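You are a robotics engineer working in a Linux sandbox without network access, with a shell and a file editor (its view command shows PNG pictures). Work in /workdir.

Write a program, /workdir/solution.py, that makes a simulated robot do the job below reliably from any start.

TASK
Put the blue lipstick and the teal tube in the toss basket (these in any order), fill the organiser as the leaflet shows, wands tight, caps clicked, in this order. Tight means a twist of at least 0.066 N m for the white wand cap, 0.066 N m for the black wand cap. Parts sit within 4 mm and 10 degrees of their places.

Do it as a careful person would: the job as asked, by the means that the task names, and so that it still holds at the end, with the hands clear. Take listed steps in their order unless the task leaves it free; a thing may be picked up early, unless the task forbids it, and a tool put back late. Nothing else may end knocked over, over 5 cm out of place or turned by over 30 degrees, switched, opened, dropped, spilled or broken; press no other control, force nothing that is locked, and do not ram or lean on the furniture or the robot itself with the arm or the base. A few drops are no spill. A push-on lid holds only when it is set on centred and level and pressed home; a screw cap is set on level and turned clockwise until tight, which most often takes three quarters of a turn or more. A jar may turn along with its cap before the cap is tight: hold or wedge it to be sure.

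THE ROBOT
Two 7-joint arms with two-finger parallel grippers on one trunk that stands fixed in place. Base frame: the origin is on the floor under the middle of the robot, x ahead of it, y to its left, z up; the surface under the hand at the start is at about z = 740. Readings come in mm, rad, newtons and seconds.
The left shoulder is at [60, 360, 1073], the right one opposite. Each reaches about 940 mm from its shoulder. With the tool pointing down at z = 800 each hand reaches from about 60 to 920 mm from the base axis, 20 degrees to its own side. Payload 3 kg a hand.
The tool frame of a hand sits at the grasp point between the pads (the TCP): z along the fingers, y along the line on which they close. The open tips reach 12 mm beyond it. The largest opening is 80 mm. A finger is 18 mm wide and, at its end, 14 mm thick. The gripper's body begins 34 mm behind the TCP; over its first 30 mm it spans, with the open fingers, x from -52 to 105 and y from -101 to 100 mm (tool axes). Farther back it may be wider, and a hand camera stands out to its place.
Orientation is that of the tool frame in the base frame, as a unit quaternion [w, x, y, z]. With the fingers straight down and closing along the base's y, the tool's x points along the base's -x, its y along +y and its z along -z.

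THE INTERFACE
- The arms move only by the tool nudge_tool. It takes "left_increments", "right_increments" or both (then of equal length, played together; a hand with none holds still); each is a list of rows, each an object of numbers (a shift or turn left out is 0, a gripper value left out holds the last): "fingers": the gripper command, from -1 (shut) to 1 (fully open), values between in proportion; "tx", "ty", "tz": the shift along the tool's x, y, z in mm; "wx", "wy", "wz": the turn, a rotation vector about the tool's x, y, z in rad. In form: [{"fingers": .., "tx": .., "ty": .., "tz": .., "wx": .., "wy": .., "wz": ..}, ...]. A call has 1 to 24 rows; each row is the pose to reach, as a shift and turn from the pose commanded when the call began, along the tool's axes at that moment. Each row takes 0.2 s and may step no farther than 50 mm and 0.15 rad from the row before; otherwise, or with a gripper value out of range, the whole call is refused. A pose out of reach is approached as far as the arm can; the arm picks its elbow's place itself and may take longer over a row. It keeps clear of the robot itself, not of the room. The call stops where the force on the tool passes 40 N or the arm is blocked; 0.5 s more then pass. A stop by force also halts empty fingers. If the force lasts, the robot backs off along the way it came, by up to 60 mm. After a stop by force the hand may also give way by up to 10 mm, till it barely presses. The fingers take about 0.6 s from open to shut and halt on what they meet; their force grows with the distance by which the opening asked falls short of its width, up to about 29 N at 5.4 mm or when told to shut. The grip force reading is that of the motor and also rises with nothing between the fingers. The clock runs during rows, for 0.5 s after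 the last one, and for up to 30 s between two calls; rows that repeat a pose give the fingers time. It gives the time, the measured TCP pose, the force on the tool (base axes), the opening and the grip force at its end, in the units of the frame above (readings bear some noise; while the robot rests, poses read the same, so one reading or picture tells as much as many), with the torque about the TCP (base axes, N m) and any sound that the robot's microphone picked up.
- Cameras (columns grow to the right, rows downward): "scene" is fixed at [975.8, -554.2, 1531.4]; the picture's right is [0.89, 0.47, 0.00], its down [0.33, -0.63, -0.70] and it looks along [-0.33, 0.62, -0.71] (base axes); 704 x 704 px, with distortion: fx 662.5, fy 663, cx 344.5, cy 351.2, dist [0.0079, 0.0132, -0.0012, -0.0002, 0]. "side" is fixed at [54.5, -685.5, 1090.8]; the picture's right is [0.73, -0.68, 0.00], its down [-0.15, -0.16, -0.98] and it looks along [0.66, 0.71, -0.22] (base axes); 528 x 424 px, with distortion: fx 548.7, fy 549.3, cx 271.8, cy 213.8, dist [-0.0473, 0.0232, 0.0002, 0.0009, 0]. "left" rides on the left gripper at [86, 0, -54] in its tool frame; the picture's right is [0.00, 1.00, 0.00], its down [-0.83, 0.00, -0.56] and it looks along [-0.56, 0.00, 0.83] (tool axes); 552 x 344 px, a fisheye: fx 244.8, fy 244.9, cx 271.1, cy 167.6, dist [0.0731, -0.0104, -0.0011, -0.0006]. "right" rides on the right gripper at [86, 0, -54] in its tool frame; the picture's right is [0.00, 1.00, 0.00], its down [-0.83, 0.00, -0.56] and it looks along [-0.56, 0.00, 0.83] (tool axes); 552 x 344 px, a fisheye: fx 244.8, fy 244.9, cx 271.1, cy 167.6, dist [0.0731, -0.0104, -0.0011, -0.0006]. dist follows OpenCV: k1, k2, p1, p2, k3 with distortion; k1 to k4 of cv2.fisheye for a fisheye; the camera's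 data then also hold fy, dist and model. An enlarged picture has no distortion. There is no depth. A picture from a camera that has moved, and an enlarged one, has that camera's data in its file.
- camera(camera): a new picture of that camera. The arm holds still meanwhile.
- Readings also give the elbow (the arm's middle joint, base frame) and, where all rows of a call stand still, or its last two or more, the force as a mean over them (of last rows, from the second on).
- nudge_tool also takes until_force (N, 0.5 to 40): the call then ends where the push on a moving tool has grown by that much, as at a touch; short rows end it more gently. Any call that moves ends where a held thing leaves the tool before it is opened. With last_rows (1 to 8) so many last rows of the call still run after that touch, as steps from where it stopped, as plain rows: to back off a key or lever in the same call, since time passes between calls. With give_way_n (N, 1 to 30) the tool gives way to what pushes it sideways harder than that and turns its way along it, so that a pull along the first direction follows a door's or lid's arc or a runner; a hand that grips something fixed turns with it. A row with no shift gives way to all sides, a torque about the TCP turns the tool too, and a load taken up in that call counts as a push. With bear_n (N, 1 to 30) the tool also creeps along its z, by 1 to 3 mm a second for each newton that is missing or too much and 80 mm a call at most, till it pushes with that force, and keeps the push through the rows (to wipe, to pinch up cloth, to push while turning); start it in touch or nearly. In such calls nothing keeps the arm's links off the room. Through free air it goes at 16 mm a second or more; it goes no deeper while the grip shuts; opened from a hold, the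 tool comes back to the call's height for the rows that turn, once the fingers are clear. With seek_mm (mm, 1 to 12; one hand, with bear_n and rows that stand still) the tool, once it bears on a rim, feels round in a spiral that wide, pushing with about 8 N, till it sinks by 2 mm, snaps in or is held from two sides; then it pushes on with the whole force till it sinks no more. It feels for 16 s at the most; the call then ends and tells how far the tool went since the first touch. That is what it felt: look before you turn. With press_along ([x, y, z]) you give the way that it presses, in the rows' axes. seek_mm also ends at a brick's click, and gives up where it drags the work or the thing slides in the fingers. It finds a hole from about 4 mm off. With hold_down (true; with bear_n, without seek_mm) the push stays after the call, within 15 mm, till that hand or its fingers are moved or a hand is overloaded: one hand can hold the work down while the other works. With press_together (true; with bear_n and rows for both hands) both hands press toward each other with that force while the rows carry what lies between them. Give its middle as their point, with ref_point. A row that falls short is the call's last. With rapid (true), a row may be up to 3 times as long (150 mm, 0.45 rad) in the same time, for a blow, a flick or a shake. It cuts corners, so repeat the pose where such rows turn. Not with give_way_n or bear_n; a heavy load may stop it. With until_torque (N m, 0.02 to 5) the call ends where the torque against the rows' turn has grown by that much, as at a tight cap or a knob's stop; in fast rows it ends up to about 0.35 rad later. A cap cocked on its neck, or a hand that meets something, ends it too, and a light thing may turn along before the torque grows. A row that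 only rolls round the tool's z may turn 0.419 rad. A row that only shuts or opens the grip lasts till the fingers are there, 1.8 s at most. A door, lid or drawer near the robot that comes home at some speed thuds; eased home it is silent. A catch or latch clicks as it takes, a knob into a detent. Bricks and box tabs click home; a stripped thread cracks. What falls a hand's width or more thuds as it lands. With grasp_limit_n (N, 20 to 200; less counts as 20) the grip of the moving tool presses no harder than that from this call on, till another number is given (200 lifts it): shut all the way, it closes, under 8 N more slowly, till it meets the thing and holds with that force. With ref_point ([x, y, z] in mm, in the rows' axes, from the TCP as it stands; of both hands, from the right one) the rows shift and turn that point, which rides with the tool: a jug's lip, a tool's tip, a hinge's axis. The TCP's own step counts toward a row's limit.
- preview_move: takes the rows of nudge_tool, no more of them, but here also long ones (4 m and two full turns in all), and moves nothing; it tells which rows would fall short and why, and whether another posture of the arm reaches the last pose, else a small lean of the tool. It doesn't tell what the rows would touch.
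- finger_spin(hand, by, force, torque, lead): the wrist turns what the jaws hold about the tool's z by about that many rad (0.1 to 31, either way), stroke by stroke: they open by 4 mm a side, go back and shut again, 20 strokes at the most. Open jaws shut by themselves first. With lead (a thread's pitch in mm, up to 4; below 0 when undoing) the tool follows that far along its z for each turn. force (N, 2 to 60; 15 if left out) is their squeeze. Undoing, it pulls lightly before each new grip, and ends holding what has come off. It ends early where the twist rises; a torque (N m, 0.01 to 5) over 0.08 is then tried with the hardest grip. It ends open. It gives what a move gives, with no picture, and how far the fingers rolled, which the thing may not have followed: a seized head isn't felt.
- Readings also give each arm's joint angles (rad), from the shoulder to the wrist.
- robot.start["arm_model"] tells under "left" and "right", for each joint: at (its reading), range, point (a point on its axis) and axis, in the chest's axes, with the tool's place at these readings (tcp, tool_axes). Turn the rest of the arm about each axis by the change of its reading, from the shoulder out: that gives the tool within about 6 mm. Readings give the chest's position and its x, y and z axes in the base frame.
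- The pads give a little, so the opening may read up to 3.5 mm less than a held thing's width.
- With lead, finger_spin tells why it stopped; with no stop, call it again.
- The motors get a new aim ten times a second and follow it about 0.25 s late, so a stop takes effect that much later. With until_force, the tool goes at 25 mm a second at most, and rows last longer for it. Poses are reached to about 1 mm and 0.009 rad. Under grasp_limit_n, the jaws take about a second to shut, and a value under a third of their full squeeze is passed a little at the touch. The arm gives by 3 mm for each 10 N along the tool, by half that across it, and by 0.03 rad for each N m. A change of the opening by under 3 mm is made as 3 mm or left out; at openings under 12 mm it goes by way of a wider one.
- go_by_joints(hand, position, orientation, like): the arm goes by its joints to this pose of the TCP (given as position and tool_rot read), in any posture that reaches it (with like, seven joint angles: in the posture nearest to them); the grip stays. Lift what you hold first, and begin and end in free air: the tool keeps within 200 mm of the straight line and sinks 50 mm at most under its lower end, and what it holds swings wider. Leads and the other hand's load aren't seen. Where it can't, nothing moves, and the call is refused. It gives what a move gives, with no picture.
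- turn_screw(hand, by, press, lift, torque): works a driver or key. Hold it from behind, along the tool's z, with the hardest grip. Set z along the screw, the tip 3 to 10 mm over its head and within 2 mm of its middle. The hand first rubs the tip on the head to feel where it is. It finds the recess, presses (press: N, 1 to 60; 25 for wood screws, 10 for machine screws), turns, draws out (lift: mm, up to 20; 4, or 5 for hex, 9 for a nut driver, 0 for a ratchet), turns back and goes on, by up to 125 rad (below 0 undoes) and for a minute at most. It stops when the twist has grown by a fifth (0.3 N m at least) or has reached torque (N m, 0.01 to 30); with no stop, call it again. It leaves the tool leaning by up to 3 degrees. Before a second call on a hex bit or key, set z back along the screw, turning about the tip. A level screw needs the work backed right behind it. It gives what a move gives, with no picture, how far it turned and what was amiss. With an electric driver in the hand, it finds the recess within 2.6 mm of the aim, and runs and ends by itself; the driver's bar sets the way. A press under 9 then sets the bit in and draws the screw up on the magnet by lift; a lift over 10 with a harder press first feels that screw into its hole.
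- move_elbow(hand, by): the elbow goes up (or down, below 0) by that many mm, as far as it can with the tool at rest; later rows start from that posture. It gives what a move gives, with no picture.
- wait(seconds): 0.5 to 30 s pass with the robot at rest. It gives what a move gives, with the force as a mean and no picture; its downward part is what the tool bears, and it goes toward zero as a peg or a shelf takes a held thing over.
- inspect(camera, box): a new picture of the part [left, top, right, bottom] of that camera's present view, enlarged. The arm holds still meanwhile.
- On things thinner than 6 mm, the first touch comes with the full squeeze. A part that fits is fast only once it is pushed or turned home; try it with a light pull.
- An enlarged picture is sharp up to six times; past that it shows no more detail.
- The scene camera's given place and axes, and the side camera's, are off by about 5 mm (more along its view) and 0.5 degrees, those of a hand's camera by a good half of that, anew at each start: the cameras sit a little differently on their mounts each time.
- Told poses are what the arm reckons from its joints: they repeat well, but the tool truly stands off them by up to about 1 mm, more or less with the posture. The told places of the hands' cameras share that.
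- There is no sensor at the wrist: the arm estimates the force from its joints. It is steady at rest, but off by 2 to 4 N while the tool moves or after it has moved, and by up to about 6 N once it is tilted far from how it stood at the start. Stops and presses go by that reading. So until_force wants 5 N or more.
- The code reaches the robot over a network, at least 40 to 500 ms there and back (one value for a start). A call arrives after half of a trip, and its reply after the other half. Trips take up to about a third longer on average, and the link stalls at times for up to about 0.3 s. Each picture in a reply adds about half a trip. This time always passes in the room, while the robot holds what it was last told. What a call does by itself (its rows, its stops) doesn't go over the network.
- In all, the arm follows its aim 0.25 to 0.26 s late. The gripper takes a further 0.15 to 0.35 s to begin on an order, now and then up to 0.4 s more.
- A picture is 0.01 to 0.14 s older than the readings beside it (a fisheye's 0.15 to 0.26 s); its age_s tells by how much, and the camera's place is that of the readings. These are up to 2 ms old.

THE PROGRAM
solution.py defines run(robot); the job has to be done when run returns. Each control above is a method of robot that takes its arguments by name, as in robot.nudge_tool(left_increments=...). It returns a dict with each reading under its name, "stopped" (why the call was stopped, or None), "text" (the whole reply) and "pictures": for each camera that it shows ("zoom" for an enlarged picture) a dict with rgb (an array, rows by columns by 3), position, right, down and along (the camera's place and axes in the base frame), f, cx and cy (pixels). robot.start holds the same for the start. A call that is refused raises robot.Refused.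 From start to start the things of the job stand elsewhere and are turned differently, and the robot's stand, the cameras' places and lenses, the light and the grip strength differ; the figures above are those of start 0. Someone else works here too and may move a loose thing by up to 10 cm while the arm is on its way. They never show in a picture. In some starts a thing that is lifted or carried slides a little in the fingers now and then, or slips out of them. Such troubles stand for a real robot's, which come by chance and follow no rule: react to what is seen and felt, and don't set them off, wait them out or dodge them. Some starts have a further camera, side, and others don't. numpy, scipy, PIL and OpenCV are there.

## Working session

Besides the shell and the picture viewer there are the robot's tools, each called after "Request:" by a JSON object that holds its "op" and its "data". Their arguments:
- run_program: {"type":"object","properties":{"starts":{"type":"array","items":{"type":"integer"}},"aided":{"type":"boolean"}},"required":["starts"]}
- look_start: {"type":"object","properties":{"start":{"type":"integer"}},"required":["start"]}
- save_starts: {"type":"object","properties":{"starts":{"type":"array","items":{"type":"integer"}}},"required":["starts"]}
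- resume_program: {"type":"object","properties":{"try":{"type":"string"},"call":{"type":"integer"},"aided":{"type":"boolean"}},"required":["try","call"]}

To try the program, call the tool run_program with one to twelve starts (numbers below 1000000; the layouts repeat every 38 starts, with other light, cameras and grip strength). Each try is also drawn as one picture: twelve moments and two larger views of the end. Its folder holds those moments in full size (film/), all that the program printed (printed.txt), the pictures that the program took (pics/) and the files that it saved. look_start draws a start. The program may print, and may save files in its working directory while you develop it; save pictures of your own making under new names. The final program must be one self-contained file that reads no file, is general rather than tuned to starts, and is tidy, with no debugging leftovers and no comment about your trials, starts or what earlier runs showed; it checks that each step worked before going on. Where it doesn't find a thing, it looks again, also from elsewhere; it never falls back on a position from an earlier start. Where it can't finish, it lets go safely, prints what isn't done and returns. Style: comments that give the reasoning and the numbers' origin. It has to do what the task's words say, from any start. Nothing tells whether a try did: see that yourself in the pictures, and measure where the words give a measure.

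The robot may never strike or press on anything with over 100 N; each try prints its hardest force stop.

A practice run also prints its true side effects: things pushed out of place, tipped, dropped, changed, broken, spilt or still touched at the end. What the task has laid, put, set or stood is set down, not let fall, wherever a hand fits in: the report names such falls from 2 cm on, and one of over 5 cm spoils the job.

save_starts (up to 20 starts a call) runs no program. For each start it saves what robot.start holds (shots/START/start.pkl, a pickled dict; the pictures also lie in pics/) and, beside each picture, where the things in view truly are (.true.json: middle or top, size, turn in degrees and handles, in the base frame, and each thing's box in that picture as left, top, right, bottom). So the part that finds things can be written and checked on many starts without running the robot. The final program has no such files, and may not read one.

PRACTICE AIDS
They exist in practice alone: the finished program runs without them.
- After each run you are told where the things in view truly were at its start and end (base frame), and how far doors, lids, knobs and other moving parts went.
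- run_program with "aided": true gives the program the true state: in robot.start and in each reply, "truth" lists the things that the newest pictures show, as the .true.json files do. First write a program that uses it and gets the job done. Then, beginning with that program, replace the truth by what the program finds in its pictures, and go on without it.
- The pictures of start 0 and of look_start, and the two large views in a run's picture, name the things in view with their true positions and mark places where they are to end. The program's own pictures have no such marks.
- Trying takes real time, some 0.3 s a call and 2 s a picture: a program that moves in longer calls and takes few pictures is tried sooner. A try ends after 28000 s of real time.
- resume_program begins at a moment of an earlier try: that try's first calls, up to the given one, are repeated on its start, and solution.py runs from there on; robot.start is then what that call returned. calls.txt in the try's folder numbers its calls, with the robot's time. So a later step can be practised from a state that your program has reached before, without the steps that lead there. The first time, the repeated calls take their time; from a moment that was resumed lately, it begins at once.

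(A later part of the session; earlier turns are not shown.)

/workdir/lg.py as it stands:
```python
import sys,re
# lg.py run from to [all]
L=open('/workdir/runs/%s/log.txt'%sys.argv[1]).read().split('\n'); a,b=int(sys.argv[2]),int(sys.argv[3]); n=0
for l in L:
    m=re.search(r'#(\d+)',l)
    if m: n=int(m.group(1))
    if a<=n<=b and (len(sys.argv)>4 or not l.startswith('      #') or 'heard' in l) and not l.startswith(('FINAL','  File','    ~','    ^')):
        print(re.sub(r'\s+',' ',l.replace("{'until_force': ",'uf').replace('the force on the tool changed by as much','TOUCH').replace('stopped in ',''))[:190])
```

Request:
{"op": "run_program", "data": {"starts": [1,2,3,10,11,12,13,14,15,17,18,19], "aided": true}}

```text
start 1: the program ran to its end; ended at 1742 s after 816 calls; force stops 0; side effects: none; picture: runs/020_start1/film.png
truly, at the start (base frame, mm): blue lipstick middle [516.0, 348.0, 770.0], turned -84.0 degrees; toss basket top [658.0, -265.0, 742.0], turned -90.0 degrees; teal tube middle [809.0, 383.0, 781.0], turned -62.0 degrees; marble organiser middle [736.0, 65.0, 755.0], turned -25.0 degrees; gold satin lipstick middle [639.0, 251.0, 774.0], turned 10.0 degrees; black satin lipstick middle [531.0, 183.0, 774.0], turned 88.0 degrees; red satin lipstick middle [881.0, 373.0, 774.0], turned 165.0 degrees; green satin lipstick middle [659.0, 211.0, 778.0], turned -165.0 degrees; pink lip cream middle [556.0, 17.0, 773.0], turned 126.0 degrees; orange lip cream middle [571.0, -83.0, 789.0], turned -117.0 degrees; purple lip cream middle [580.0, -195.0, 773.0], turned 110.0 degrees; brown lip cream middle [713.0, -132.0, 789.0], turned -85.0 degrees; gold lipstick cap middle [601.0, 104.0, 762.0], turned 141.0 degrees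; black lipstick cap middle [487.0, 37.0, 762.0], turned -121.0 degrees; red lipstick cap middle [744.0, 256.0, 762.0], turned -87.0 degrees; white wand cap middle [779.0, -93.0, 795.0], turned -91.0 degrees
truly, at the end (base frame, mm): blue lipstick middle [658.0, -287.0, 772.0], turned -141.0 degrees; toss basket top [658.0, -265.0, 742.0], turned -90.0 degrees; teal tube middle [658.0, -242.0, 783.0], turned -61.0 degrees; marble organiser middle [736.0, 65.0, 755.0], turned -25.0 degrees; gold satin lipstick middle [673.0, 72.0, 784.0], turned 152.0 degrees; black satin lipstick middle [708.0, 55.0, 784.0], turned 124.0 degrees; red satin lipstick middle [746.0, 39.0, 784.0], turned -114.0 degrees; green satin lipstick middle [782.0, 22.0, 788.0], turned -163.0 degrees; pink lip cream middle [693.0, 114.0, 783.0], turned 155.0 degrees; orange lip cream middle [729.0, 96.0, 799.0], turned -25.0 degrees; purple lip cream middle [765.0, 80.0, 783.0], turned 155.0 degrees; brown lip cream middle [801.0, 64.0, 799.0], turned -26.0 degrees; gold lipstick cap middle [673.0, 72.0, 804.0], turned 178.0 degrees; black lipstick cap middle [708.0, 55.0, 804.0], turned -162.0 degrees; red lipstick cap middle [746.0, 39.0, 804.0], turned -103.0 degrees; white wand cap middle [693.0, 114.0, 805.0], turned 155.0 degrees
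done 15/15 calls 816 real 2128 cpu 123

start 2: the program ran to its end; ended at 1788 s after 838 calls; force stops 0; side effects: none; picture: runs/020_start2/film.png
truly, at the start (base frame, mm): blue lipstick middle [800.0, 269.0, 770.0], turned -20.0 degrees; toss basket top [708.0, -265.0, 742.0], turned -90.0 degrees; teal tube middle [680.0, 390.0, 781.0], turned -63.0 degrees; marble organiser middle [571.0, 50.0, 755.0], turned 146.0 degrees; gold satin lipstick middle [603.0, 271.0, 774.0], turned -137.0 degrees; black satin lipstick middle [739.0, 245.0, 774.0], turned 166.0 degrees; red satin lipstick middle [629.0, 363.0, 774.0], turned 152.0 degrees; green satin lipstick middle [949.0, 309.0, 778.0], turned -176.0 degrees; pink lip cream middle [766.0, 193.0, 773.0], turned -151.0 degrees; orange lip cream middle [822.0, -84.0, 789.0], turned -64.0 degrees; purple lip cream middle [728.0, 295.0, 773.0], turned 144.0 degrees; brown lip cream middle [816.0, -148.0, 789.0], turned -49.0 degrees; gold lipstick cap middle [858.0, 212.0, 762.0], turned -53.0 degrees; black lipstick cap middle [708.0, -76.0, 762.0], turned 54.0 degrees; red lipstick cap middle [816.0, 341.0, 762.0], turned -33.0 degrees; white wand cap middle [766.0, 16.0, 795.0], turned -82.0 degrees
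truly, at the end (base frame, mm): blue lipstick middle [707.0, -288.0, 772.0], turned -161.0 degrees; toss basket top [708.0, -265.0, 742.0], turned -90.0 degrees; teal tube middle [707.0, -241.0, 783.0], turned -130.0 degrees; marble organiser middle [571.0, 50.0, 755.0], turned 146.0 degrees; gold satin lipstick middle [633.0, 33.0, 784.0], turned -37.0 degrees; black satin lipstick middle [599.0, 55.0, 784.0], turned 78.0 degrees; red satin lipstick middle [565.0, 78.0, 784.0], turned 98.0 degrees; green satin lipstick middle [532.0, 101.0, 788.0], turned 76.0 degrees; pink lip cream middle [606.0, -5.0, 783.0], turned -125.0 degrees; orange lip cream middle [573.0, 18.0, 799.0], turned -34.0 degrees; purple lip cream middle [540.0, 40.0, 783.0], turned -125.0 degrees; brown lip cream middle [507.0, 63.0, 799.0], turned -34.0 degrees; gold lipstick cap middle [633.0, 33.0, 804.0], turned -169.0 degrees; black lipstick cap middle [599.0, 55.0, 804.0], turned 153.0 degrees; red lipstick cap middle [565.0, 78.0, 804.0], turned -69.0 degrees; white wand cap middle [606.0, -5.0, 805.0], turned 145.0 degrees
the hand has no room to put the teal tube; looking again
done 15/15 calls 838 real 2184 cpu 143

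start 3: the simulator could not run this start; take another

start 10: the simulator could not run this start; take another

start 11: the simulator could not run this start; take another

start 12: the program ran to its end; ended at 1802 s after 824 calls; force stops 0; side effects: none; picture: runs/020_start12/film.png
truly, at the start (base frame, mm): blue lipstick middle [525.0, 503.0, 770.0], turned 72.0 degrees; toss basket top [668.0, -121.0, 742.0], turned 177.0 degrees; teal tube middle [627.0, 352.0, 781.0], turned -100.0 degrees; marble organiser middle [515.0, 178.0, 755.0], turned 61.0 degrees; gold satin lipstick middle [603.0, 399.0, 774.0], turned 40.0 degrees; black satin lipstick middle [675.0, 272.0, 774.0], turned -155.0 degrees; red satin lipstick middle [670.0, 347.0, 774.0], turned 13.0 degrees; green satin lipstick middle [717.0, 132.0, 778.0], turned 124.0 degrees; pink lip cream middle [462.0, 14.0, 773.0], turned -105.0 degrees; orange lip cream middle [529.0, 37.0, 789.0], turned -77.0 degrees; purple lip cream middle [675.0, 123.0, 773.0], turned -119.0 degrees; brown lip cream middle [631.0, 86.0, 789.0], turned -86.0 degrees; gold lipstick cap middle [772.0, 279.0, 762.0], turned 166.0 degrees; black lipstick cap middle [472.0, 401.0, 762.0], turned -71.0 degrees; red lipstick cap middle [697.0, 209.0, 762.0], turned -175.0 degrees; white wand cap middle [704.0, 57.0, 795.0], turned -82.0 degrees
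truly, at the end (base frame, mm): blue lipstick middle [645.0, -120.0, 772.0], turned 44.0 degrees; toss basket top [668.0, -121.0, 742.0], turned 177.0 degrees; teal tube middle [692.0, -122.0, 783.0], turned -40.0 degrees; marble organiser middle [515.0, 178.0, 755.0], turned 61.0 degrees; gold satin lipstick middle [503.0, 116.0, 784.0], turned 69.0 degrees; black satin lipstick middle [523.0, 151.0, 784.0], turned -107.0 degrees; red satin lipstick middle [542.0, 186.0, 784.0], turned -134.0 degrees; green satin lipstick middle [561.0, 220.0, 788.0], turned -124.0 degrees; pink lip cream middle [464.0, 138.0, 783.0], turned -120.0 degrees; orange lip cream middle [483.0, 173.0, 799.0], turned -119.0 degrees; purple lip cream middle [502.0, 208.0, 783.0], turned -119.0 degrees; brown lip cream middle [521.0, 242.0, 799.0], turned -119.0 degrees; gold lipstick cap middle [503.0, 116.0, 804.0], turned 117.0 degrees; black lipstick cap middle [523.0, 151.0, 804.0], turned -107.0 degrees; red lipstick cap middle [542.0, 186.0, 804.0], turned 161.0 degrees; white wand cap middle [464.0, 138.0, 805.0], turned 61.0 degrees
a move was stopped: stopped in row 5 (left hand): the force on the tool changed by as much as was asked; the commanded pose now lies on the row's line, as far along as the tool got; looking again
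done 15/15 calls 824 real 2190 cpu 126

start 13: the simulator could not run this start; take another

start 14: the program ran to its end; ended at 1509 s after 818 calls; force stops 0; side effects: none; picture: runs/020_start14/film.png
truly, at the start (base frame, mm): blue lipstick middle [523.0, 188.0, 770.0], turned -61.0 degrees; toss basket top [568.0, -236.0, 742.0], turned -15.0 degrees; teal tube middle [689.0, 369.0, 781.0], turned -36.0 degrees; marble organiser middle [633.0, 55.0, 755.0], turned -89.0 degrees; gold satin lipstick middle [810.0, 418.0, 774.0], turned -136.0 degrees; black satin lipstick middle [696.0, 259.0, 774.0], turned -174.0 degrees; red satin lipstick middle [426.0, 81.0, 774.0], turned -152.0 degrees; green satin lipstick middle [632.0, 244.0, 778.0], turned -24.0 degrees; pink lip cream middle [548.0, 39.0, 773.0], turned 98.0 degrees; orange lip cream middle [750.0, -62.0, 789.0], turned -102.0 degrees; purple lip cream middle [788.0, 69.0, 773.0], turned 114.0 degrees; brown lip cream middle [587.0, -66.0, 789.0], turned -83.0 degrees; gold lipstick cap middle [736.0, 72.0, 762.0], turned -50.0 degrees; black lipstick cap middle [527.0, -60.0, 762.0], turned -126.0 degrees; red lipstick cap middle [461.0, 191.0, 762.0], turned -119.0 degrees; white wand cap middle [700.0, -94.0, 795.0], turned -101.0 degrees
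truly, at the end (base frame, mm): blue lipstick middle [593.0, -242.0, 772.0], turned -110.0 degrees; toss basket top [568.0, -236.0, 742.0], turned -15.0 degrees; teal tube middle [545.0, -230.0, 783.0], turned -60.0 degrees; marble organiser middle [633.0, 55.0, 755.0], turned -89.0 degrees; gold satin lipstick middle [611.0, 116.0, 784.0], turned 168.0 degrees; black satin lipstick middle [612.0, 76.0, 784.0], turned 31.0 degrees; red satin lipstick middle [614.0, 35.0, 784.0], turned 137.0 degrees; green satin lipstick middle [613.0, -4.0, 788.0], turned 32.0 degrees; pink lip cream middle [658.0, 115.0, 783.0], turned 90.0 degrees; orange lip cream middle [659.0, 76.0, 799.0], turned -90.0 degrees; purple lip cream middle [659.0, 35.0, 783.0], turned 180.0 degrees; brown lip cream middle [660.0, -4.0, 799.0], turned -90.0 degrees; gold lipstick cap middle [611.0, 116.0, 804.0], turned 121.0 degrees; black lipstick cap middle [612.0, 76.0, 804.0], turned -29.0 degrees; red lipstick cap middle [614.0, 35.0, 804.0], turned 168.0 degrees; white wand cap middle [658.0, 115.0, 805.0], turned 90.0 degrees
the orange lip cream slipped out of the fingers; looking again
done 15/15 calls 818 real 2129 cpu 133

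start 15: the program ran to its end; ended at 1644 s after 793 calls; force stops 0; side effects: none; picture: runs/020_start15/film.png
truly, at the start (base frame, mm): blue lipstick middle [759.0, 352.0, 770.0], turned 1.0 degrees; toss basket top [550.0, -234.0, 742.0], turned -24.0 degrees; teal tube middle [693.0, 402.0, 781.0], turned -94.0 degrees; marble organiser middle [682.0, 239.0, 755.0], turned -172.0 degrees; gold satin lipstick middle [649.0, 361.0, 774.0], turned -121.0 degrees; black satin lipstick middle [450.0, 304.0, 774.0], turned -150.0 degrees; red satin lipstick middle [650.0, 95.0, 774.0], turned 170.0 degrees; green satin lipstick middle [785.0, 103.0, 778.0], turned -170.0 degrees; pink lip cream middle [574.0, -43.0, 773.0], turned -132.0 degrees; orange lip cream middle [522.0, -51.0, 789.0], turned -112.0 degrees; purple lip cream middle [486.0, 8.0, 773.0], turned 130.0 degrees; brown lip cream middle [597.0, -96.0, 789.0], turned -110.0 degrees; gold lipstick cap middle [585.0, 356.0, 762.0], turned 122.0 degrees; black lipstick cap middle [785.0, -85.0, 762.0], turned 16.0 degrees; red lipstick cap middle [454.0, 357.0, 762.0], turned 147.0 degrees; white wand cap middle [691.0, -87.0, 795.0], turned -89.0 degrees
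truly, at the end (base frame, mm): blue lipstick middle [572.0, -245.0, 772.0], turned 8.0 degrees; toss basket top [550.0, -234.0, 742.0], turned -24.0 degrees; teal tube middle [528.0, -226.0, 783.0], turned -70.0 degrees; marble organiser middle [682.0, 239.0, 755.0], turned -172.0 degrees; gold satin lipstick middle [739.0, 266.0, 784.0], turned -3.0 degrees; black satin lipstick middle [699.0, 262.0, 784.0], turned -131.0 degrees; red satin lipstick middle [659.0, 256.0, 784.0], turned 77.0 degrees; green satin lipstick middle [620.0, 251.0, 788.0], turned 132.0 degrees; pink lip cream middle [745.0, 221.0, 783.0], turned 97.0 degrees; orange lip cream middle [705.0, 216.0, 799.0], turned -172.0 degrees; purple lip cream middle [666.0, 210.0, 783.0], turned -174.0 degrees; brown lip cream middle [626.0, 205.0, 799.0], turned -82.0 degrees; gold lipstick cap middle [739.0, 266.0, 804.0], turned 78.0 degrees; black lipstick cap middle [699.0, 262.0, 804.0], turned 154.0 degrees; red lipstick cap middle [659.0, 256.0, 804.0], turned 151.0 degrees; white wand cap middle [745.0, 221.0, 805.0], turned -172.0 degrees
done 15/15 calls 793 real 2206 cpu 124

start 17: the program ran to its end; ended at 1800 s after 892 calls; force stops 0; side effects: none; picture: runs/020_start17/film.png
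truly, at the start (base frame, mm): blue lipstick middle [667.0, 316.0, 770.0], turned 16.0 degrees; toss basket top [472.0, -133.0, 742.0], turned -134.0 degrees; teal tube middle [771.0, 361.0, 781.0], turned -88.0 degrees; marble organiser middle [602.0, 91.0, 755.0], turned -91.0 degrees; gold satin lipstick middle [702.0, 446.0, 774.0], turned -154.0 degrees; black satin lipstick middle [726.0, 164.0, 774.0], turned -149.0 degrees; red satin lipstick middle [729.0, 254.0, 774.0], turned 135.0 degrees; green satin lipstick middle [584.0, 222.0, 778.0], turned -84.0 degrees; pink lip cream middle [480.0, -3.0, 773.0], turned 25.0 degrees; orange lip cream middle [591.0, -76.0, 789.0], turned -98.0 degrees; purple lip cream middle [724.0, 16.0, 773.0], turned -45.0 degrees; brown lip cream middle [674.0, -78.0, 789.0], turned -118.0 degrees; gold lipstick cap middle [581.0, 284.0, 762.0], turned 90.0 degrees; black lipstick cap middle [774.0, 13.0, 762.0], turned 7.0 degrees; red lipstick cap middle [699.0, 68.0, 762.0], turned -7.0 degrees; white wand cap middle [692.0, -133.0, 795.0], turned -86.0 degrees
truly, at the end (base frame, mm): blue lipstick middle [455.0, -151.0, 772.0], turned -62.0 degrees; toss basket top [472.0, -133.0, 742.0], turned -134.0 degrees; teal tube middle [487.0, -116.0, 783.0], turned -110.0 degrees; marble organiser middle [602.0, 90.0, 755.0], turned -91.0 degrees; gold satin lipstick middle [582.0, 151.0, 784.0], turned 93.0 degrees; black satin lipstick middle [582.0, 112.0, 784.0], turned -15.0 degrees; red satin lipstick middle [582.0, 71.0, 784.0], turned -138.0 degrees; green satin lipstick middle [582.0, 31.0, 788.0], turned -28.0 degrees; pink lip cream middle [630.0, 150.0, 783.0], turned -1.0 degrees; orange lip cream middle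 [628.0, 109.0, 799.0], turned -91.0 degrees; purple lip cream middle [628.0, 70.0, 783.0], turned -2.0 degrees; brown lip cream middle [628.0, 30.0, 799.0], turned -91.0 degrees; gold lipstick cap middle [582.0, 151.0, 804.0], turned 136.0 degrees; black lipstick cap middle [582.0, 112.0, 804.0], turned 30.0 degrees; red lipstick cap middle [582.0, 71.0, 804.0], turned 173.0 degrees; white wand cap middle [630.0, 150.0, 805.0], turned 89.0 degrees
the black wand cap stays 41 mm above its place; looking again
the black wand cap stays 45 mm above its place; looking again
done 15/15 calls 892 real 2285 cpu 138

start 18: the simulator could not run this start; take another

start 19: the program ran to its end; ended at 1424 s after 749 calls; force stops 0; side effects: none; picture: runs/020_start19/film.png
truly, at the start (base frame, mm): blue lipstick middle [764.0, 266.0, 770.0], turned 62.0 degrees; toss basket top [596.0, -241.0, 742.0], turned 19.0 degrees; teal tube middle [641.0, 338.0, 781.0], turned -109.0 degrees; marble organiser middle [549.0, 53.0, 755.0], turned -85.0 degrees; gold satin lipstick middle [808.0, 56.0, 774.0], turned -98.0 degrees; black satin lipstick middle [780.0, 98.0, 774.0], turned -12.0 degrees; red satin lipstick middle [609.0, 201.0, 774.0], turned -14.0 degrees; green satin lipstick middle [658.0, 279.0, 778.0], turned 11.0 degrees; pink lip cream middle [707.0, -21.0, 773.0], turned -12.0 degrees; orange lip cream middle [776.0, -9.0, 789.0], turned -95.0 degrees; purple lip cream middle [638.0, -69.0, 773.0], turned -41.0 degrees; brown lip cream middle [723.0, -186.0, 789.0], turned -58.0 degrees; gold lipstick cap middle [389.0, 251.0, 762.0], turned 17.0 degrees; black lipstick cap middle [764.0, 308.0, 762.0], turned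 109.0 degrees; red lipstick cap middle [479.0, 339.0, 762.0], turned 143.0 degrees; white wand cap middle [764.0, -80.0, 795.0], turned -81.0 degrees
truly, at the end (base frame, mm): blue lipstick middle [574.0, -249.0, 772.0], turned 59.0 degrees; toss basket top [596.0, -241.0, 742.0], turned 19.0 degrees; teal tube middle [619.0, -233.0, 783.0], turned -30.0 degrees; marble organiser middle [550.0, 53.0, 755.0], turned -85.0 degrees; gold satin lipstick middle [524.0, 112.0, 784.0], turned -52.0 degrees; black satin lipstick middle [528.0, 72.0, 784.0], turned 41.0 degrees; red satin lipstick middle [531.0, 32.0, 784.0], turned 165.0 degrees; green satin lipstick middle [535.0, -8.0, 788.0], turned 65.0 degrees; pink lip cream middle [570.0, 116.0, 783.0], turned -86.0 degrees; orange lip cream middle [574.0, 76.0, 799.0], turned 5.0 degrees; purple lip cream middle [577.0, 36.0, 783.0], turned 4.0 degrees; brown lip cream middle [582.0, -4.0, 799.0], turned 5.0 degrees; gold lipstick cap middle [524.0, 112.0, 804.0], turned 129.0 degrees; black lipstick cap middle [528.0, 72.0, 804.0], turned 152.0 degrees; red lipstick cap middle [531.0, 32.0, 804.0], turned 58.0 degrees; white wand cap middle [570.0, 116.0, 805.0], turned 94.0 degrees
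done 15/15 calls 749 real 2030 cpu 124
```

```bash
cd /workdir; ls runs | grep ^020; cat o1.txt; for d in runs/020_*; do echo "--- $d"; grep -E "TROUBLE|!!|~~|unwind|found|basket area" $d/log.txt | cut -c1-230; done
```

```text
020_start1
020_start10
020_start11
020_start12
020_start13
020_start14
020_start15
020_start17
020_start18
020_start19
020_start2
020_start3
0 15/15 740 calls 56s  [] ['pink lip cream>organiser r-20:4.0'] []
1 15/15 732 calls 43s  [] [] []
2 15/15 725 calls 51s  [] [] []
3 15/15 726 calls 690s  [] [] []
4 15/15 701 calls 68s  [] [] []
5 6/15 469 calls 15s  [] ['purple lip cream>organiser r10:5.1'] ['no hand has the room to turn the white wand cap; looking again', 'END the white wand cap does not get to its place']
6 15/15 704 calls 45s  [] [] []
7 4/15 374 calls 22s  [] [] ['no hand has the room and the reach for the purple lip cream; looking again', 'END the purple lip cream does not get to its place']
8 15/15 745 calls 40s  [] ['black cap>None r35:5.0'] []
9 15/15 747 calls 54s  [] [] []
10 15/15 738 calls 47s  [] [] []
11 15/15 701 calls 47s  [] [] []
12 15/15 702 calls 43s  [] [] []
13 15/15 704 calls 36s  [] [] []
14 15/15 704 calls 41s  [] [] []
15 15/15 729 calls 36s  [] [] []
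16 6/15 435 calls 10s  [] ['pink lip cream>organiser l35:4.5'] ['no hand has the room and the reach for the white wand cap; looking again', 'END the white wand cap does not get to its place']
17 15/15 697 calls 44s  [] [] []
18 15/15 709 calls 37s  [] [] []
19 15/15 703 calls 42s  [] [] []
20 15/15 728 calls 36s  [] [] []
21 15/15 699 calls 42s  [] [] []
22 15/15 746 calls 57s  [] ['gold cap>None r-46:4.2'] []
23 15/15 703 calls 41s  ['HIT teal tube'] [] []
24 15/15 704 calls 50s  [] [] []
25 15/15 722 calls 47s  [] [] []
26 15/15 705 calls 49s  [] [] []
27 15/15 720 calls 57s  [] [] []
28 7/15 719 calls 16s  [] [] ['no hand has the room to turn the black wand cap; looking again', 'END the black wand cap does not get to its place']
29 8/15 702 calls 66s  [] ['white wand cap>pink lip cream l47:4.0'] ['no hand has the room and the reach for the gold lipstick; looking again', 'END the gold lipstick does not get to its place']
30 15/15 706 calls 68s  [] [] []
31 15/15 704 calls 54s  [] [] []
32 15/15 723 calls 45s  [] [] []
33 15/15 732 calls 48s  [] ['purple lip cream>None r20:4.0'] []
34 4/15 394 calls 32s  [] [] ['no hand has the room and the reach for the purple lip cream; looking again', 'END the purple lip cream does not get to its place']
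35 15/15 703 calls 56s  [] [] []
36 15/15 704 calls 71s  [] ['purple lip cream>organiser r0:6.4'] []
37 15/15 705 calls 48s  [] [] []
--- runs/020_start1
  found [860.  64. 740.] missing [] []
  basket area blue lipstick 96
  basket area teal tube 164
  TROUBLE #242 the purple lip cream is not seen where it was
   ~~ #327 slid white wand cap [-2.1 -1.2  0.4] tilt 0 expected 0 foot z 765 held 14s
   ~~ #331 slid white wand cap [ 1.5 -0.9 -1.1] tilt 0 expected 0 foot z 765 held 23s
   ~~ #357 slid white wand cap [-1.7 -1.3  0.2] tilt 0 expected 0 foot z 764 held 20s
   ~~ #384 slid white wand cap [-1.7 -0.9  0.5] tilt 0 expected 1 foot z 763 held 16s
   ~~ #585 slid gold satin lipstick [-2.4  0.5 -0.2] tilt 1 expected 0 foot z 779 held 17s
   ~~ #614 slid black satin lipstick [ 1.1 -2.5  1. ] tilt 1 expected 1 foot z 865 held 4s
   ~~ #651 slid red satin lipstick [ 1.3 -1.6 -0.1] tilt 1 expected 1 foot z 779 held 14s
  unwind #672 right [-0.218, -0.777, -0.258, 2.85, -0.211, 1.063, -0.297] []
   ~~ #793 slid red lipstick cap [2.1 0.1 0.4] tilt 1 expected 0 foot z 864 held 5s
   ~~ #801 slid red lipstick cap [-2.4 -0.3 -0.6] tilt 1 expected 1 foot z 820 held 21s
--- runs/020_start10
--- runs/020_start11
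--- runs/020_start12
  found [817. 172. 740.] missing [] []
  basket area blue lipstick 176
  basket area teal tube 1044
  TROUBLE #222 the purple lip cream is not seen where it was
  unwind #476 left [-0.218, -0.775, -0.262, 2.848, -0.208, 1.066, -0.305] []
  TROUBLE #511 a move was stopped: stopped in row 5 (left hand): the force on the tool changed by as much as was asked; the commanded pose now lies on the row's line, as far along as the tool got
  found [817. 172. 740.] missing [] []
  unwind #787 left [-0.218, -0.782, -0.264, 2.854, -0.215, 1.061, -0.304] []
--- runs/020_start13
--- runs/020_start14
  found [824.2  70.  740. ] missing [] []
  basket area blue lipstick 248
  basket area teal tube 548
  TROUBLE #167 the orange lip cream slipped out of the fingers
  found [824.2  70.  740. ] missing [] []
   ~~ #387 slid white wand cap [-2.2  0.8  0.6] tilt 2 expected 0 foot z 764 held 19s
   ~~ #413 slid white wand cap [-2.   1.1 -0.4] tilt 1 expected 0 foot z 763 held 21s
   ~~ #618 slid black satin lipstick [ 0.5 -0.1 -2.8] tilt 0 expected 1 foot z 780 held 13s
  unwind #738 right [-0.161, -0.792, -0.321, 2.85, -0.258, 1.072, -0.265] []
   !! #776 moved black satin lipstick [610.  76. 785.] -> [612.  76. 784.] tilt 0 yaw 32.0
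--- runs/020_start15
  found [824.2  70.  740. ] missing [] []
  basket area blue lipstick 216
   ~~ #108 slid teal tube [-0.4 -0.1 -2.5] tilt 0 expected 0 foot z 864 held 6s
  basket area teal tube 428
  unwind #161 left [-0.216, -0.78, -0.267, 2.852, -0.209, 1.061, -0.304] []
  unwind #225 left [-0.215, -0.782, -0.265, 2.854, -0.213, 1.059, -0.304] []
--- runs/020_start17
  found [821.5  88.  740. ] missing [] []
  basket area blue lipstick 108
  basket area teal tube 272
   !! #427 moved purple lip cream [629.  72. 783.] -> [628.  73. 784.] tilt 5 yaw -1.0
   !! #430 moved purple lip cream [628.  73. 784.] -> [628.  71. 783.] tilt 1 yaw -1.0
  TROUBLE #432 the black wand cap stays 41 mm above its place
  TROUBLE #480 the black wand cap stays 45 mm above its place
  found [821.5  88.  740. ] missing [] []
--- runs/020_start18
--- runs/020_start19
  found [865.5  88.  740. ] missing [] []
  basket area blue lipstick 224
   ~~ #110 slid teal tube [ 0.1 -2.2  0.2] tilt 2 expected 0 foot z 866 held 5s
  basket area teal tube 820
   ~~ #585 slid red satin lipstick [ 0.7  2.  -0.4] tilt 1 expected 0 foot z 865 held 10s
   ~~ #743 slid red lipstick cap [-0.5 -0.9  1.8] tilt 1 expected 1 foot z 780 held 32s
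--- runs/020_start2
  found [902.5  28.  740. ] missing [] []
  basket area blue lipstick 204
  TROUBLE #133 the hand has no room to put the teal tube
  unwind #151 left [-0.216, -0.78, -0.267, 2.852, -0.211, 1.063, -0.304] []
  found [902.5  28.  740. ] missing [] [('blue lipstick', False, 'err [ 4.9 -0.6 -0. ] dyaw 0 ttilt 0')]
   ~~ #201 slid teal tube [-0.3  0.6 -3.2] tilt 0 expected 0 foot z 867 held 4s
  basket area teal tube 444
   ~~ #291 slid purple lip cream [-0.5 -1.1 -2.4] tilt 1 expected 0 foot z 866 held 5s
   ~~ #390 slid white wand cap [1.7 1.4 0.5] tilt 2 expected 0 foot z 765 held 15s
   !! #396 moved pink lip cream [607.  -7. 784.] -> [606.  -5. 783.] tilt 0 yaw -130.0
   !! #396 moved white wand cap [608.  -8. 808.] -> [606.  -5. 807.] tilt 0 yaw 147.0
   ~~ #414 slid white wand cap [2.  1.1 0.2] tilt 2 expected 0 foot z 764 held 11s
   ~~ #418 slid white wand cap [1.3 2.2 0.6] tilt 4 expected 0 foot z 764 held 21s
   !! #420 moved pink lip cream [608.  -6. 784.] -> [606.  -5. 783.] tilt 0 yaw -131.0
   !! #420 moved white wand cap [609.  -7. 807.] -> [606.  -5. 806.] tilt 0 yaw -29.0
   ~~ #440 slid white wand cap [1.6 1.1 0.7] tilt 0 expected 0 foot z 762 held 15s
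   ~~ #445 slid white wand cap [-0.8  1.8  0.5] tilt 0 expected 0 foot z 762 held 26s
   ~~ #756 slid gold lipstick cap [1.  0.9 3.3] tilt 1 expected 0 foot z 779 held 34s
   ~~ #791 slid black lipstick cap [-1.8  0.3  0.9] tilt 7 expected 0 foot z 799 held 26s
   !! #794 moved black lipstick cap [600.  58. 804.] -> [599.  55. 804.] tilt 0 yaw 153.0
   ~~ #833 slid red lipstick cap [-0.8 -0.8  2.2] tilt 1 expected 1 foot z 780 held 38s
--- runs/020_start3
```

```bash
cd /workdir; for s in 3 10 11 13 18; do echo "-- $s"; ls runs/020_start$s; tail -n 2 runs/020_start$s/*.txt | cut -c1-200; done 2>&1 | head -50; free -m; nproc; python lg.py 020_start17 405 500 a
```

```text
-- 3
log.txt
pics
printed.txt
solution.py
==> runs/020_start3/log.txt <==
      #66 l 16 rows   [591.8, -42.3, 939.9] y33 F [-0.4, 0.4, -0.3] M 0.02 gap 80.1 J 0.8 -0.1 0.1 1.2 e1310 
  mount left [-1.4 -2.7 -1.   1.  -3.1 -5.7] err [-0.6 -0.5  0. ] dyaw -0 ttilt 0

==> runs/020_start3/printed.txt <==
-- 10
log.txt
pics
printed.txt
solution.py
==> runs/020_start10/log.txt <==
      #65 l 16 rows   [592.0, 126.1, 939.8] y46 F [-0.7, -0.1, 0.7] M -0.13 gap 80.1 J 0.4 0.0 -0.0 1.2 e1357 
  mount left [  1.6  -2.   -6.7 -15.1  -1.1   5.2] err [ 0.8 -0.6  0. ] dyaw -0 ttilt 0

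==> runs/020_start10/printed.txt <==
-- 11
log.txt
pics
printed.txt
solution.py
==> runs/020_start11/log.txt <==
      #46 r 16 rows   [579.9, -7.9, 1000.0] y40 F [-0.5, -1.0, 0.5] M 0.0 gap 80.0 J 0.4 0.2 -0.1 -0.1 e1349 
      #49 r 9 rows   [487.6, 98.8, 1000.2] y41 F [0.1, -0.7, 1.3] M -0.01 gap 80.0 J 0.6 0.3 -0.1 0.2 e1348 

==> runs/020_start11/printed.txt <==
-- 13
log.txt
pics
printed.txt
solution.py
==> runs/020_start13/log.txt <==
      #62 l 9 rows   [677.0, 180.6, 999.8] y-23 F [0.9, 1.9, -1.7] M 0.05 gap 80.0 J 0.3 -0.0 0.0 -0.1 e1341 
      #65 l 16 rows   [651.3, 114.7, 940.3] y47 F [0.0, 0.4, 0.1] M 0.01 gap 80.0 J 0.5 -0.1 0.1 1.2 e1327 

==> runs/020_start13/printed.txt <==
-- 18
log.txt
pics
printed.txt
solution.py
==> runs/020_start18/log.txt <==
      #68 l 16 rows   [678.1, 91.8, 939.9] y47 F [0.0, 3.0, 0.1] M 0.11 gap 80.1 J 0.5 -0.1 0.1 1.2 e1307 
  mount left [-0.7 -0.6 -1.8 -2.3 -2.8  2.1] err [0.3 0.2 0. ] dyaw -0 ttilt 0

==> runs/020_start18/printed.txt <==
               total        used        free      shared  buff/cache   available
Mem:            3984         365        3470          13         377        3619
Swap:              0           0           0
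2
 #405 r 1 rows [627.0, 68.4, 896.3] y90 F [1.0, -0.2, -0.3] M 0.01 gap 18.4 J 0.4 0.3 -0.2 -0.8 e1261 
 #406 r 2 rows uf6} [627.8, 69.6, 895.9] y90 F [0.3, -1.8, 4.3] M 0.02 gap 18.4 J 0.4 0.3 -0.2 -0.8 e1260 
 #407 r 2 rows uf6} [628.5, 70.0, 895.9] y90 F [-0.4, -2.3, 7.8] M 0.02 gap 18.4 J 0.4 0.3 -0.2 -0.8 e1259 
 lower (0.8, 0) above 48.7 tip off [1.2 1.3] yaw 90 tilt -0 
 #408 r 1 rows [628.1, 69.8, 897.2] y90 F [0.3, -1.4, 0.4] M -0.1 gap 18.4 J 0.4 0.3 -0.2 -0.8 e1259 
 #409 r 3 rows uf6} [627.5, 67.7, 896.0] y90 F [0.8, 0.9, 2.7] M -0.04 gap 18.4 J 0.4 0.3 -0.2 -0.8 e1260 
 #410 r 2 rows uf6} [627.9, 68.6, 895.4] y90 F [0.4, 0.8, 7.0] M -0.03 gap 18.4 J 0.4 0.3 -0.2 -0.8 e1260 
 lower (-0.8, 0) above 48.2 tip off [0.4 0. ] yaw 90 tilt -0 
 #411 r 1 rows [627.3, 67.8, 899.1] y90 F [-0.8, 0.8, -1.6] M -0.12 gap 18.4 J 0.4 0.3 -0.2 -0.8 e1261 
 #412 r 2 rows uf6} [626.7, 69.2, 896.4] y90 F [0.6, -0.2, -0.4] M 0.0 gap 18.4 J 0.4 0.3 -0.2 -0.8 e1261 
 #413 r 2 rows uf6} [626.8, 69.3, 895.8] y90 F [0.3, -0.2, 2.7] M 0.05 gap 18.4 J 0.4 0.3 -0.2 -0.8 e1260 
 #414 r 2 rows uf6} [626.8, 69.3, 895.6] y90 F [0.5, 0.0, 5.9] M 0.0 gap 18.4 J 0.4 0.3 -0.2 -0.8 e1261 
 lower (0, 0.8) above 48.4 tip off [-0.4 0.7] yaw 90 tilt -0 
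 #415 r 1 rows [626.7, 69.0, 896.6] y90 F [0.2, 0.1, -1.0] M -0.14 gap 18.4 J 0.4 0.3 -0.2 -0.8 e1261 
 #416 r 3 rows uf6} [628.3, 68.5, 895.9] y90 F [-0.6, -0.6, 3.0] M -0.06 gap 18.4 J 0.4 0.3 -0.2 -0.8 e1260 
 #417 r 2 rows uf6} [628.6, 68.7, 895.6] y90 F [-0.7, -0.9, 6.5] M -0.09 gap 18.4 J 0.4 0.3 -0.2 -0.8 e1259 
 lower (0, -0.8) above 48.4 tip off [ 1.1 -0.1] yaw 90 tilt -1 
 #418 r 1 rows [628.3, 68.5, 897.8] y90 F [-0.4, -0.7, -0.8] M -0.12 gap 18.4 J 0.4 0.3 -0.2 -0.8 e1261 
 #419 r 3 rows uf6} [627.8, 69.8, 896.0] y90 F [0.4, -0.2, 1.3] M -0.02 gap 18.4 J 0.4 0.3 -0.2 -0.8 e1260 
 #420 r 2 rows uf6} [627.5, 70.5, 895.8] y90 F [0.9, -1.9, 5.3] M 0.0 gap 18.4 J 0.4 0.3 -0.2 -0.8 e1259 
 lower (1.7, 0) above 48.6 tip off [0.2 1.8] yaw 90 tilt -0 
 #421 r 1 rows [627.4, 70.6, 899.0] y90 F [0.6, -0.3, -1.2] M -0.08 gap 18.4 J 0.4 0.3 -0.2 -0.8 e1261 
 #422 r 3 rows uf6} [627.0, 67.1, 896.6] y90 F [-0.3, 1.1, 1.0] M 0.02 gap 18.4 J 0.4 0.3 -0.2 -0.8 e1262 
 #423 r 2 rows uf6} [627.7, 66.4, 894.2] y90 F [0.3, -0.1, 0.4] M 0.05 gap 18.4 J 0.4 0.3 -0.2 -0.8 e1261 
 #424 r 2 rows uf6} [627.6, 66.6, 891.8] y90 F [-0.2, 0.6, -0.2] M 0.01 gap 18.4 J 0.4 0.3 -0.2 -0.8 e1260 
 #425 r 18 rows uf6} [627.9, 66.7, 888.2] y90 F [0.2, 0.3, 1.7] M 0.09 gap 18.4 J 0.4 0.3 -0.2 -0.8 e1258 ['row 3 (right hand): the force on the tool changed by as muc']
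 lower (-1.7, 0) above 41.0 tip off [ 0.4 -2.1] yaw 90 tilt -1 
 #426 r 1 rows [627.6, 66.8, 893.2] y90 F [0.1, 0.0, -2.5] M -0.11 gap 18.4 J 0.4 0.3 -0.2 -0.8 e1259 
 #427 r 4 rows uf6} [627.6, 71.2, 891.3] y90 F [0.2, -0.6, -0.5] M 0.01 gap 18.4 J 0.4 0.3 -0.2 -0.8 e1257 
 !! #427 moved purple lip cream [629. 72. 783.] -> [628. 73. 784.] tilt 5 yaw -1.0
 #428 r 18 rows uf6} [628.0, 71.1, 888.9] y90 F [0.8, -0.8, 1.8] M 0.02 gap 18.4 J 0.4 0.3 -0.2 -0.8 e1256 ['row 3 (right hand): the force on the tool changed by as muc']
 lower (2.6, 0) above 41.7 tip off [0.5 2.3] yaw 90 tilt -1 
 #429 r 1 rows [627.6, 70.8, 894.4] y90 F [-1.0, 0.0, -1.5] M -0.07 gap 18.4 J 0.4 0.3 -0.2 -0.8 e1258 
 #430 r 4 rows uf6} [627.9, 66.8, 892.2] y90 F [0.0, 1.3, -0.4] M 0.01 gap 18.4 J 0.4 0.3 -0.2 -0.8 e1259 
 !! #430 moved purple lip cream [628. 73. 784.] -> [628. 71. 783.] tilt 1 yaw -1.0
 #431 r 18 rows uf6} [628.6, 66.9, 888.2] y90 F [0.7, -0.1, 2.6] M -0.01 gap 18.4 J 0.4 0.3 -0.2 -0.8 e1258 ['row 4 (right hand): the force on the tool changed by as muc']
 lower (-2.6, 0) above 41.0 tip off [ 1.1 -1.9] yaw 90 tilt -1 
 #432 r 1 rows [627.4, 66.8, 893.7] y90 F [-1.4, -1.0, -1.4] M -0.2 gap 18.4 J 0.4 0.3 -0.2 -0.8 e1260 
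 TROUBLE #432 the black wand cap stays 41 mm above its place
 #435 r 5 rows [627.8, 66.6, 939.5] y90 F [0.3, -0.6, -1.6] M -0.12 gap 18.4 J 0.4 0.3 -0.2 -0.8 e1276 
 #436 r 11 rows [693.0, -179.9, 946.4] y89 F [-0.1, -1.0, -0.7] M -0.08 gap 18.4 J 0.1 0.2 -0.1 -1.2 e1317 
 #439 examine_load black wand cap q 0.88 shift [0.3 0.4 0.3] like 0.15
 #439 examine stand q 0.44 shift [ 0.2 -5.2 0. ] 
 #440 r 3 rows [695.1, -184.7, 888.7] y-269 F [-0.9, -0.4, 0.6] M 0.01 gap 18.4 J 0.1 0.2 -0.2 -1.2 e1297 
 #443 examine_load black wand cap q 0.86 shift [-0.3 -0.3 -0.4] like 0.17
 #443 examine stand q 0.43 shift [-2.3 -1.5 0. ] 
 #444 r 2 rows [694.7, -186.3, 889.4] y-265 F [0.3, 1.1, 0.6] M -0.08 gap 18.4 J 0.1 0.2 -0.2 -1.3 e1298 
 #445 r 3 rows uf6} [694.9, -186.2, 885.3] y-265 F [0.6, 0.8, 1.0] M 0.07 gap 18.4 J 0.1 0.2 -0.2 -1.3 e1297 
 #446 r 2 rows uf6} [693.8, -187.0, 882.9] y-265 F [0.2, 0.4, 2.0] M 0.12 gap 18.4 J 0.1 0.2 -0.2 -1.3 e1296 
 #447 r 2 rows uf6} [695.1, -186.1, 880.7] y-265 F [-0.1, -0.6, 1.4] M 0.12 gap 18.4 J 0.1 0.2 -0.2 -1.3 e1295 
 #448 r 2 rows uf6} [695.0, -186.0, 878.4] y-265 F [-1.5, -0.8, 1.3] M 0.18 gap 18.4 J 0.1 0.2 -0.2 -1.3 e1294 
 #449 r 2 rows uf6} [694.9, -186.0, 878.2] y-265 F [-1.5, -0.1, 6.0] M 0.15 gap 18.4 J 0.1 0.2 -0.2 -1.3 e1293 
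 #450 r 2 rows uf6} [694.9, -186.0, 878.1] y-265 F [-1.8, 0.0, 10.8] M 0.15 gap 18.4 J 0.1 0.2 -0.2 -1.3 e1293 
 lower (0, 0) above 44.5 tip off [0.2 0.3] yaw 95 tilt -0 
 #451 r 1 rows [693.8, -186.9, 878.7] y-265 F [0.7, -0.1, 1.1] M 0.07 gap 18.4 J 0.1 0.2 -0.2 -1.3 e1293 
 #452 r 3 rows uf6} [695.5, -185.0, 878.1] y-265 F [-1.5, -0.3, 3.7] M 0.06 gap 18.4 J 0.1 0.2 -0.2 -1.3 e1291 
 #453 r 2 rows uf6} [695.2, -185.0, 878.0] y-265 F [0.0, -0.4, 7.3] M 0.09 gap 18.4 J 0.1 0.2 -0.2 -1.3 e1292 
 lower (0.8, 0) above 44.4 tip off [0.6 1. ] yaw 95 tilt -0 
 #454 r 1 rows [695.5, -185.1, 880.1] y-265 F [0.0, 0.3, -1.5] M -0.01 gap 18.4 J 0.1 0.2 -0.2 -1.3 e1294 
 #455 r 3 rows uf6} [694.3, -187.0, 878.1] y-265 F [0.4, 1.8, 1.1] M 0.05 gap 18.4 J 0.1 0.2 -0.2 -1.3 e1294 
 #456 r 2 rows uf6} [694.5, -187.1, 877.9] y-265 F [-0.6, 1.3, 5.4] M 0.07 gap 18.4 J 0.1 0.2 -0.2 -1.3 e1292 
 lower (-0.8, 0) above 44.3 tip off [-0.2 -1. ] yaw 95 tilt -0 
 #457 r 1 rows [694.3, -187.0, 880.7] y-265 F [0.4, 0.8, -1.3] M -0.06 gap 18.4 J 0.1 0.2 -0.2 -1.3 e1294 
 #458 r 2 rows uf6} [694.0, -185.9, 878.8] y-265 F [0.9, -0.8, -0.5] M 0.09 gap 18.4 J 0.1 0.2 -0.2 -1.3 e1293 
 #459 r 2 rows uf6} [694.2, -185.9, 878.3] y-265 F [0.3, -1.0, 2.6] M 0.1 gap 18.4 J 0.1 0.2 -0.2 -1.3 e1294 
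 #460 r 2 rows uf6} [694.3, -185.6, 878.0] y-265 F [-1.2, -1.6, 6.7] M 0.11 gap 18.4 J 0.1 0.2 -0.2 -1.3 e1293 
 lower (0, 0.8) above 44.4 tip off [-0.5 0.3] yaw 95 tilt -0 
 #461 r 1 rows [693.4, -186.5, 879.2] y-265 F [1.0, 0.2, -0.7] M 0.04 gap 18.4 J 0.1 0.2 -0.2 -1.3 e1294 
 #462 r 3 rows uf6} [696.1, -185.9, 878.3] y-265 F [1.7, -0.8, 1.3] M 0.06 gap 18.4 J 0.1 0.2 -0.2 -1.3 e1293 
 #463 r 2 rows uf6} [696.1, -185.8, 878.2] y-265 F [0.4, -1.2, 5.1] M 0.07 gap 18.4 J 0.1 0.2 -0.2 -1.3 e1291 
 #464 r 2 rows uf6} [695.7, -185.7, 878.0] y-265 F [1.5, -1.1, 10.2] M 0.09 gap 18.4 J 0.1 0.2 -0.2 -1.3 e1293 
 lower (0, -0.8) above 44.4 tip off [1.5 0.2] yaw 95 tilt -1 
 #465 r 1 rows [694.8, -186.1, 878.3] y-265 F [1.3, 0.8, 0.3] M 0.08 gap 18.4 J 0.1 0.2 -0.2 -1.3 e1293 
 #466 r 3 rows uf6} [695.2, -184.6, 878.0] y-265 F [0.6, -2.9, 4.1] M 0.1 gap 18.4 J 0.1 0.2 -0.2 -1.3 e1293 
 #467 r 2 rows uf6} [695.3, -184.4, 878.1] y-265 F [0.7, -1.7, 0.6] M 0.06 gap 18.4 J 0.1 0.2 -0.2 -1.3 e1293 ['row 2 (right hand): the force on the tool changed by as muc']
 lower (1.7, 0) above 44.5 tip off [0.6 1.7] yaw 95 tilt -0 
 #468 r 1 rows [694.7, -184.5, 883.8] y-265 F [0.2, -0.5, -2.2] M -0.12 gap 18.4 J 0.1 0.2 -0.2 -1.3 e1295 
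 #469 r 3 rows uf6} [694.9, -187.2, 881.3] y-265 F [0.6, 0.7, -1.5] M 0.05 gap 18.4 J 0.1 0.2 -0.2 -1.3 e1295 
 #470 r 2 rows uf6} [695.0, -187.2, 878.9] y-265 F [0.7, -0.1, -0.5] M 0.13 gap 18.4 J 0.1 0.2 -0.2 -1.3 e1294 
 #471 r 2 rows uf6} [695.1, -187.5, 878.1] y-265 F [-0.7, -0.1, 3.1] M 0.16 gap 18.4 J 0.1 0.2 -0.2 -1.3 e1293 
 #472 r 2 rows uf6} [695.0, -187.5, 878.0] y-265 F [0.1, -0.1, 6.2] M 0.15 gap 18.4 J 0.1 0.2 -0.2 -1.3 e1294 
 lower (-1.7, 0) above 44.4 tip off [ 0.6 -1.4] yaw 95 tilt -0 
 #473 r 1 rows [694.9, -187.7, 880.1] y-265 F [-0.2, -0.5, -0.8] M -0.02 gap 18.4 J 0.1 0.2 -0.2 -1.3 e1294 
 #474 r 4 rows uf6} [694.4, -183.6, 878.2] y-265 F [1.2, -0.3, 2.0] M 0.08 gap 18.4 J 0.1 0.2 -0.2 -1.3 e1293 
 #475 r 2 rows uf6} [694.6, -183.5, 878.0] y-265 F [-0.1, -0.6, 6.1] M 0.09 gap 18.4 J 0.1 0.2 -0.2 -1.3 e1293 
 lower (2.6, 0) above 44.4 tip off [-0.1 2.3] yaw 95 tilt -1 
 #476 r 1 rows [694.3, -183.5, 881.1] y-265 F [0.1, -0.3, -1.0] M -0.13 gap 18.4 J 0.1 0.2 -0.2 -1.3 e1294 
 #477 r 4 rows uf6} [694.6, -188.7, 878.2] y-265 F [-0.9, 1.0, 0.2] M 0.11 gap 18.4 J 0.1 0.2 -0.2 -1.3 e1294 
 #478 r 2 rows uf6} [695.3, -188.9, 878.2] y-265 F [-1.1, 0.7, 3.7] M 0.12 gap 18.4 J 0.1 0.2 -0.2 -1.3 e1293 
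 #479 r 2 rows uf6} [695.7, -188.9, 878.1] y-265 F [-2.8, 0.5, 7.6] M 0.12 gap 18.4 J 0.1 0.2 -0.2 -1.3 e1293 
 lower (-2.6, 0) above 44.5 tip off [ 0.9 -3. ] yaw 95 tilt -0 
 #480 r 1 rows [695.7, -188.7, 878.7] y-265 F [-0.6, 0.6, 0.4] M 0.08 gap 18.4 J 0.0 0.2 -0.2 -1.3 e1293 
 TROUBLE #480 the black wand cap stays 45 mm above its place
 #482 r 7 rows [695.1, -188.5, 940.9] y-265 F [0.2, -1.4, -2.3] M -0.22 gap 18.4 J 0.0 0.3 -0.2 -1.3 e1315 
 #483 r 2 rows [694.6, -186.0, 945.9] y-265 F [0.4, -0.4, -1.9] M -0.25 gap 18.4 J 0.0 0.3 -0.2 -1.3 e1316 
 #485 examine_load black wand cap q 0.86 shift [0.4 0.4 0.2] like 0.15
 #485 examine stand q 0.52 shift [3.2 7.7 0. ] 
 #486 r 3 rows [696.4, -178.8, 889.4] y-266 F [-0.3, 0.7, -0.9] M -0.06 gap 18.4 J 0.1 0.2 -0.2 -1.2 e1296 
 #489 examine_load black wand cap q 0.88 shift [-0.4 0. -0.1] like 0.17
 #489 examine stand q 0.53 shift [-0.4 -0.4 0. ] 
 #490 r 2 rows [697.0, -178.6, 888.6] y-266 F [-0.3, 0.8, 0.3] M -0.04 gap 18.4 J 0.1 0.2 -0.2 -1.2 e1294 
 #491 r 3 rows uf6} [696.4, -178.7, 885.8] y-266 F [0.4, 0.8, 1.0] M 0.03 gap 18.4 J 0.1 0.2 -0.2 -1.2 e1293 
 #492 r 2 rows uf6} [696.5, -178.6, 883.3] y-266 F [0.7, -0.2, 1.0] M 0.08 gap 18.4 J 0.1 0.2 -0.2 -1.2 e1293 
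 #493 r 2 rows uf6} [696.7, -178.5, 881.0] y-266 F [0.9, 0.0, 0.9] M 0.1 gap 18.4 J 0.1 0.2 -0.2 -1.2 e1292 
 #494 r 2 rows uf6} [695.9, -178.4, 878.7] y-266 F [0.9, -0.3, -0.1] M -0.04 gap 18.4 J 0.1 0.2 -0.2 -1.2 e1292 
 #495 r 2 rows uf6} [696.0, -178.2, 876.7] y-266 F [1.4, 0.8, 2.3] M 0.02 gap 18.4 J 0.1 0.2 -0.2 -1.2 e1290 
 #496 r 2 rows uf6} [695.8, -178.9, 872.7] y-266 F [0.7, 0.6, 0.4] M 0.01 gap 18.4 J 0.1 0.2 -0.2 -1.2 e1288 
 #497 r 16 rows uf6} [696.4, -178.6, 832.4] y-266 F [0.0, -0.5, 0.2] M 0.1 gap 18.4 J 0.1 0.2 -0.2 -1.2 e1270 ['row 16 (right hand): the force on the tool changed by as mu']
 lower (0, 0) above -1.1 tip off [-0.2 -0.1] yaw 94 tilt -1 
 #498 r 3 rows f=-0.39 [696.4, -178.6, 832.4] y-266 F [0.0, -0.4, 0.2] M 0.1 gap 24.5 J 0.1 0.2 -0.2 -1.2 e1270 
 #499 r 4 rows [696.3, -178.5, 866.1] y-266 F [0.4, 1.5, -0.4] M -0.14 gap 24.5 J 0.1 0.2 -0.2 -1.2 e1286 
```

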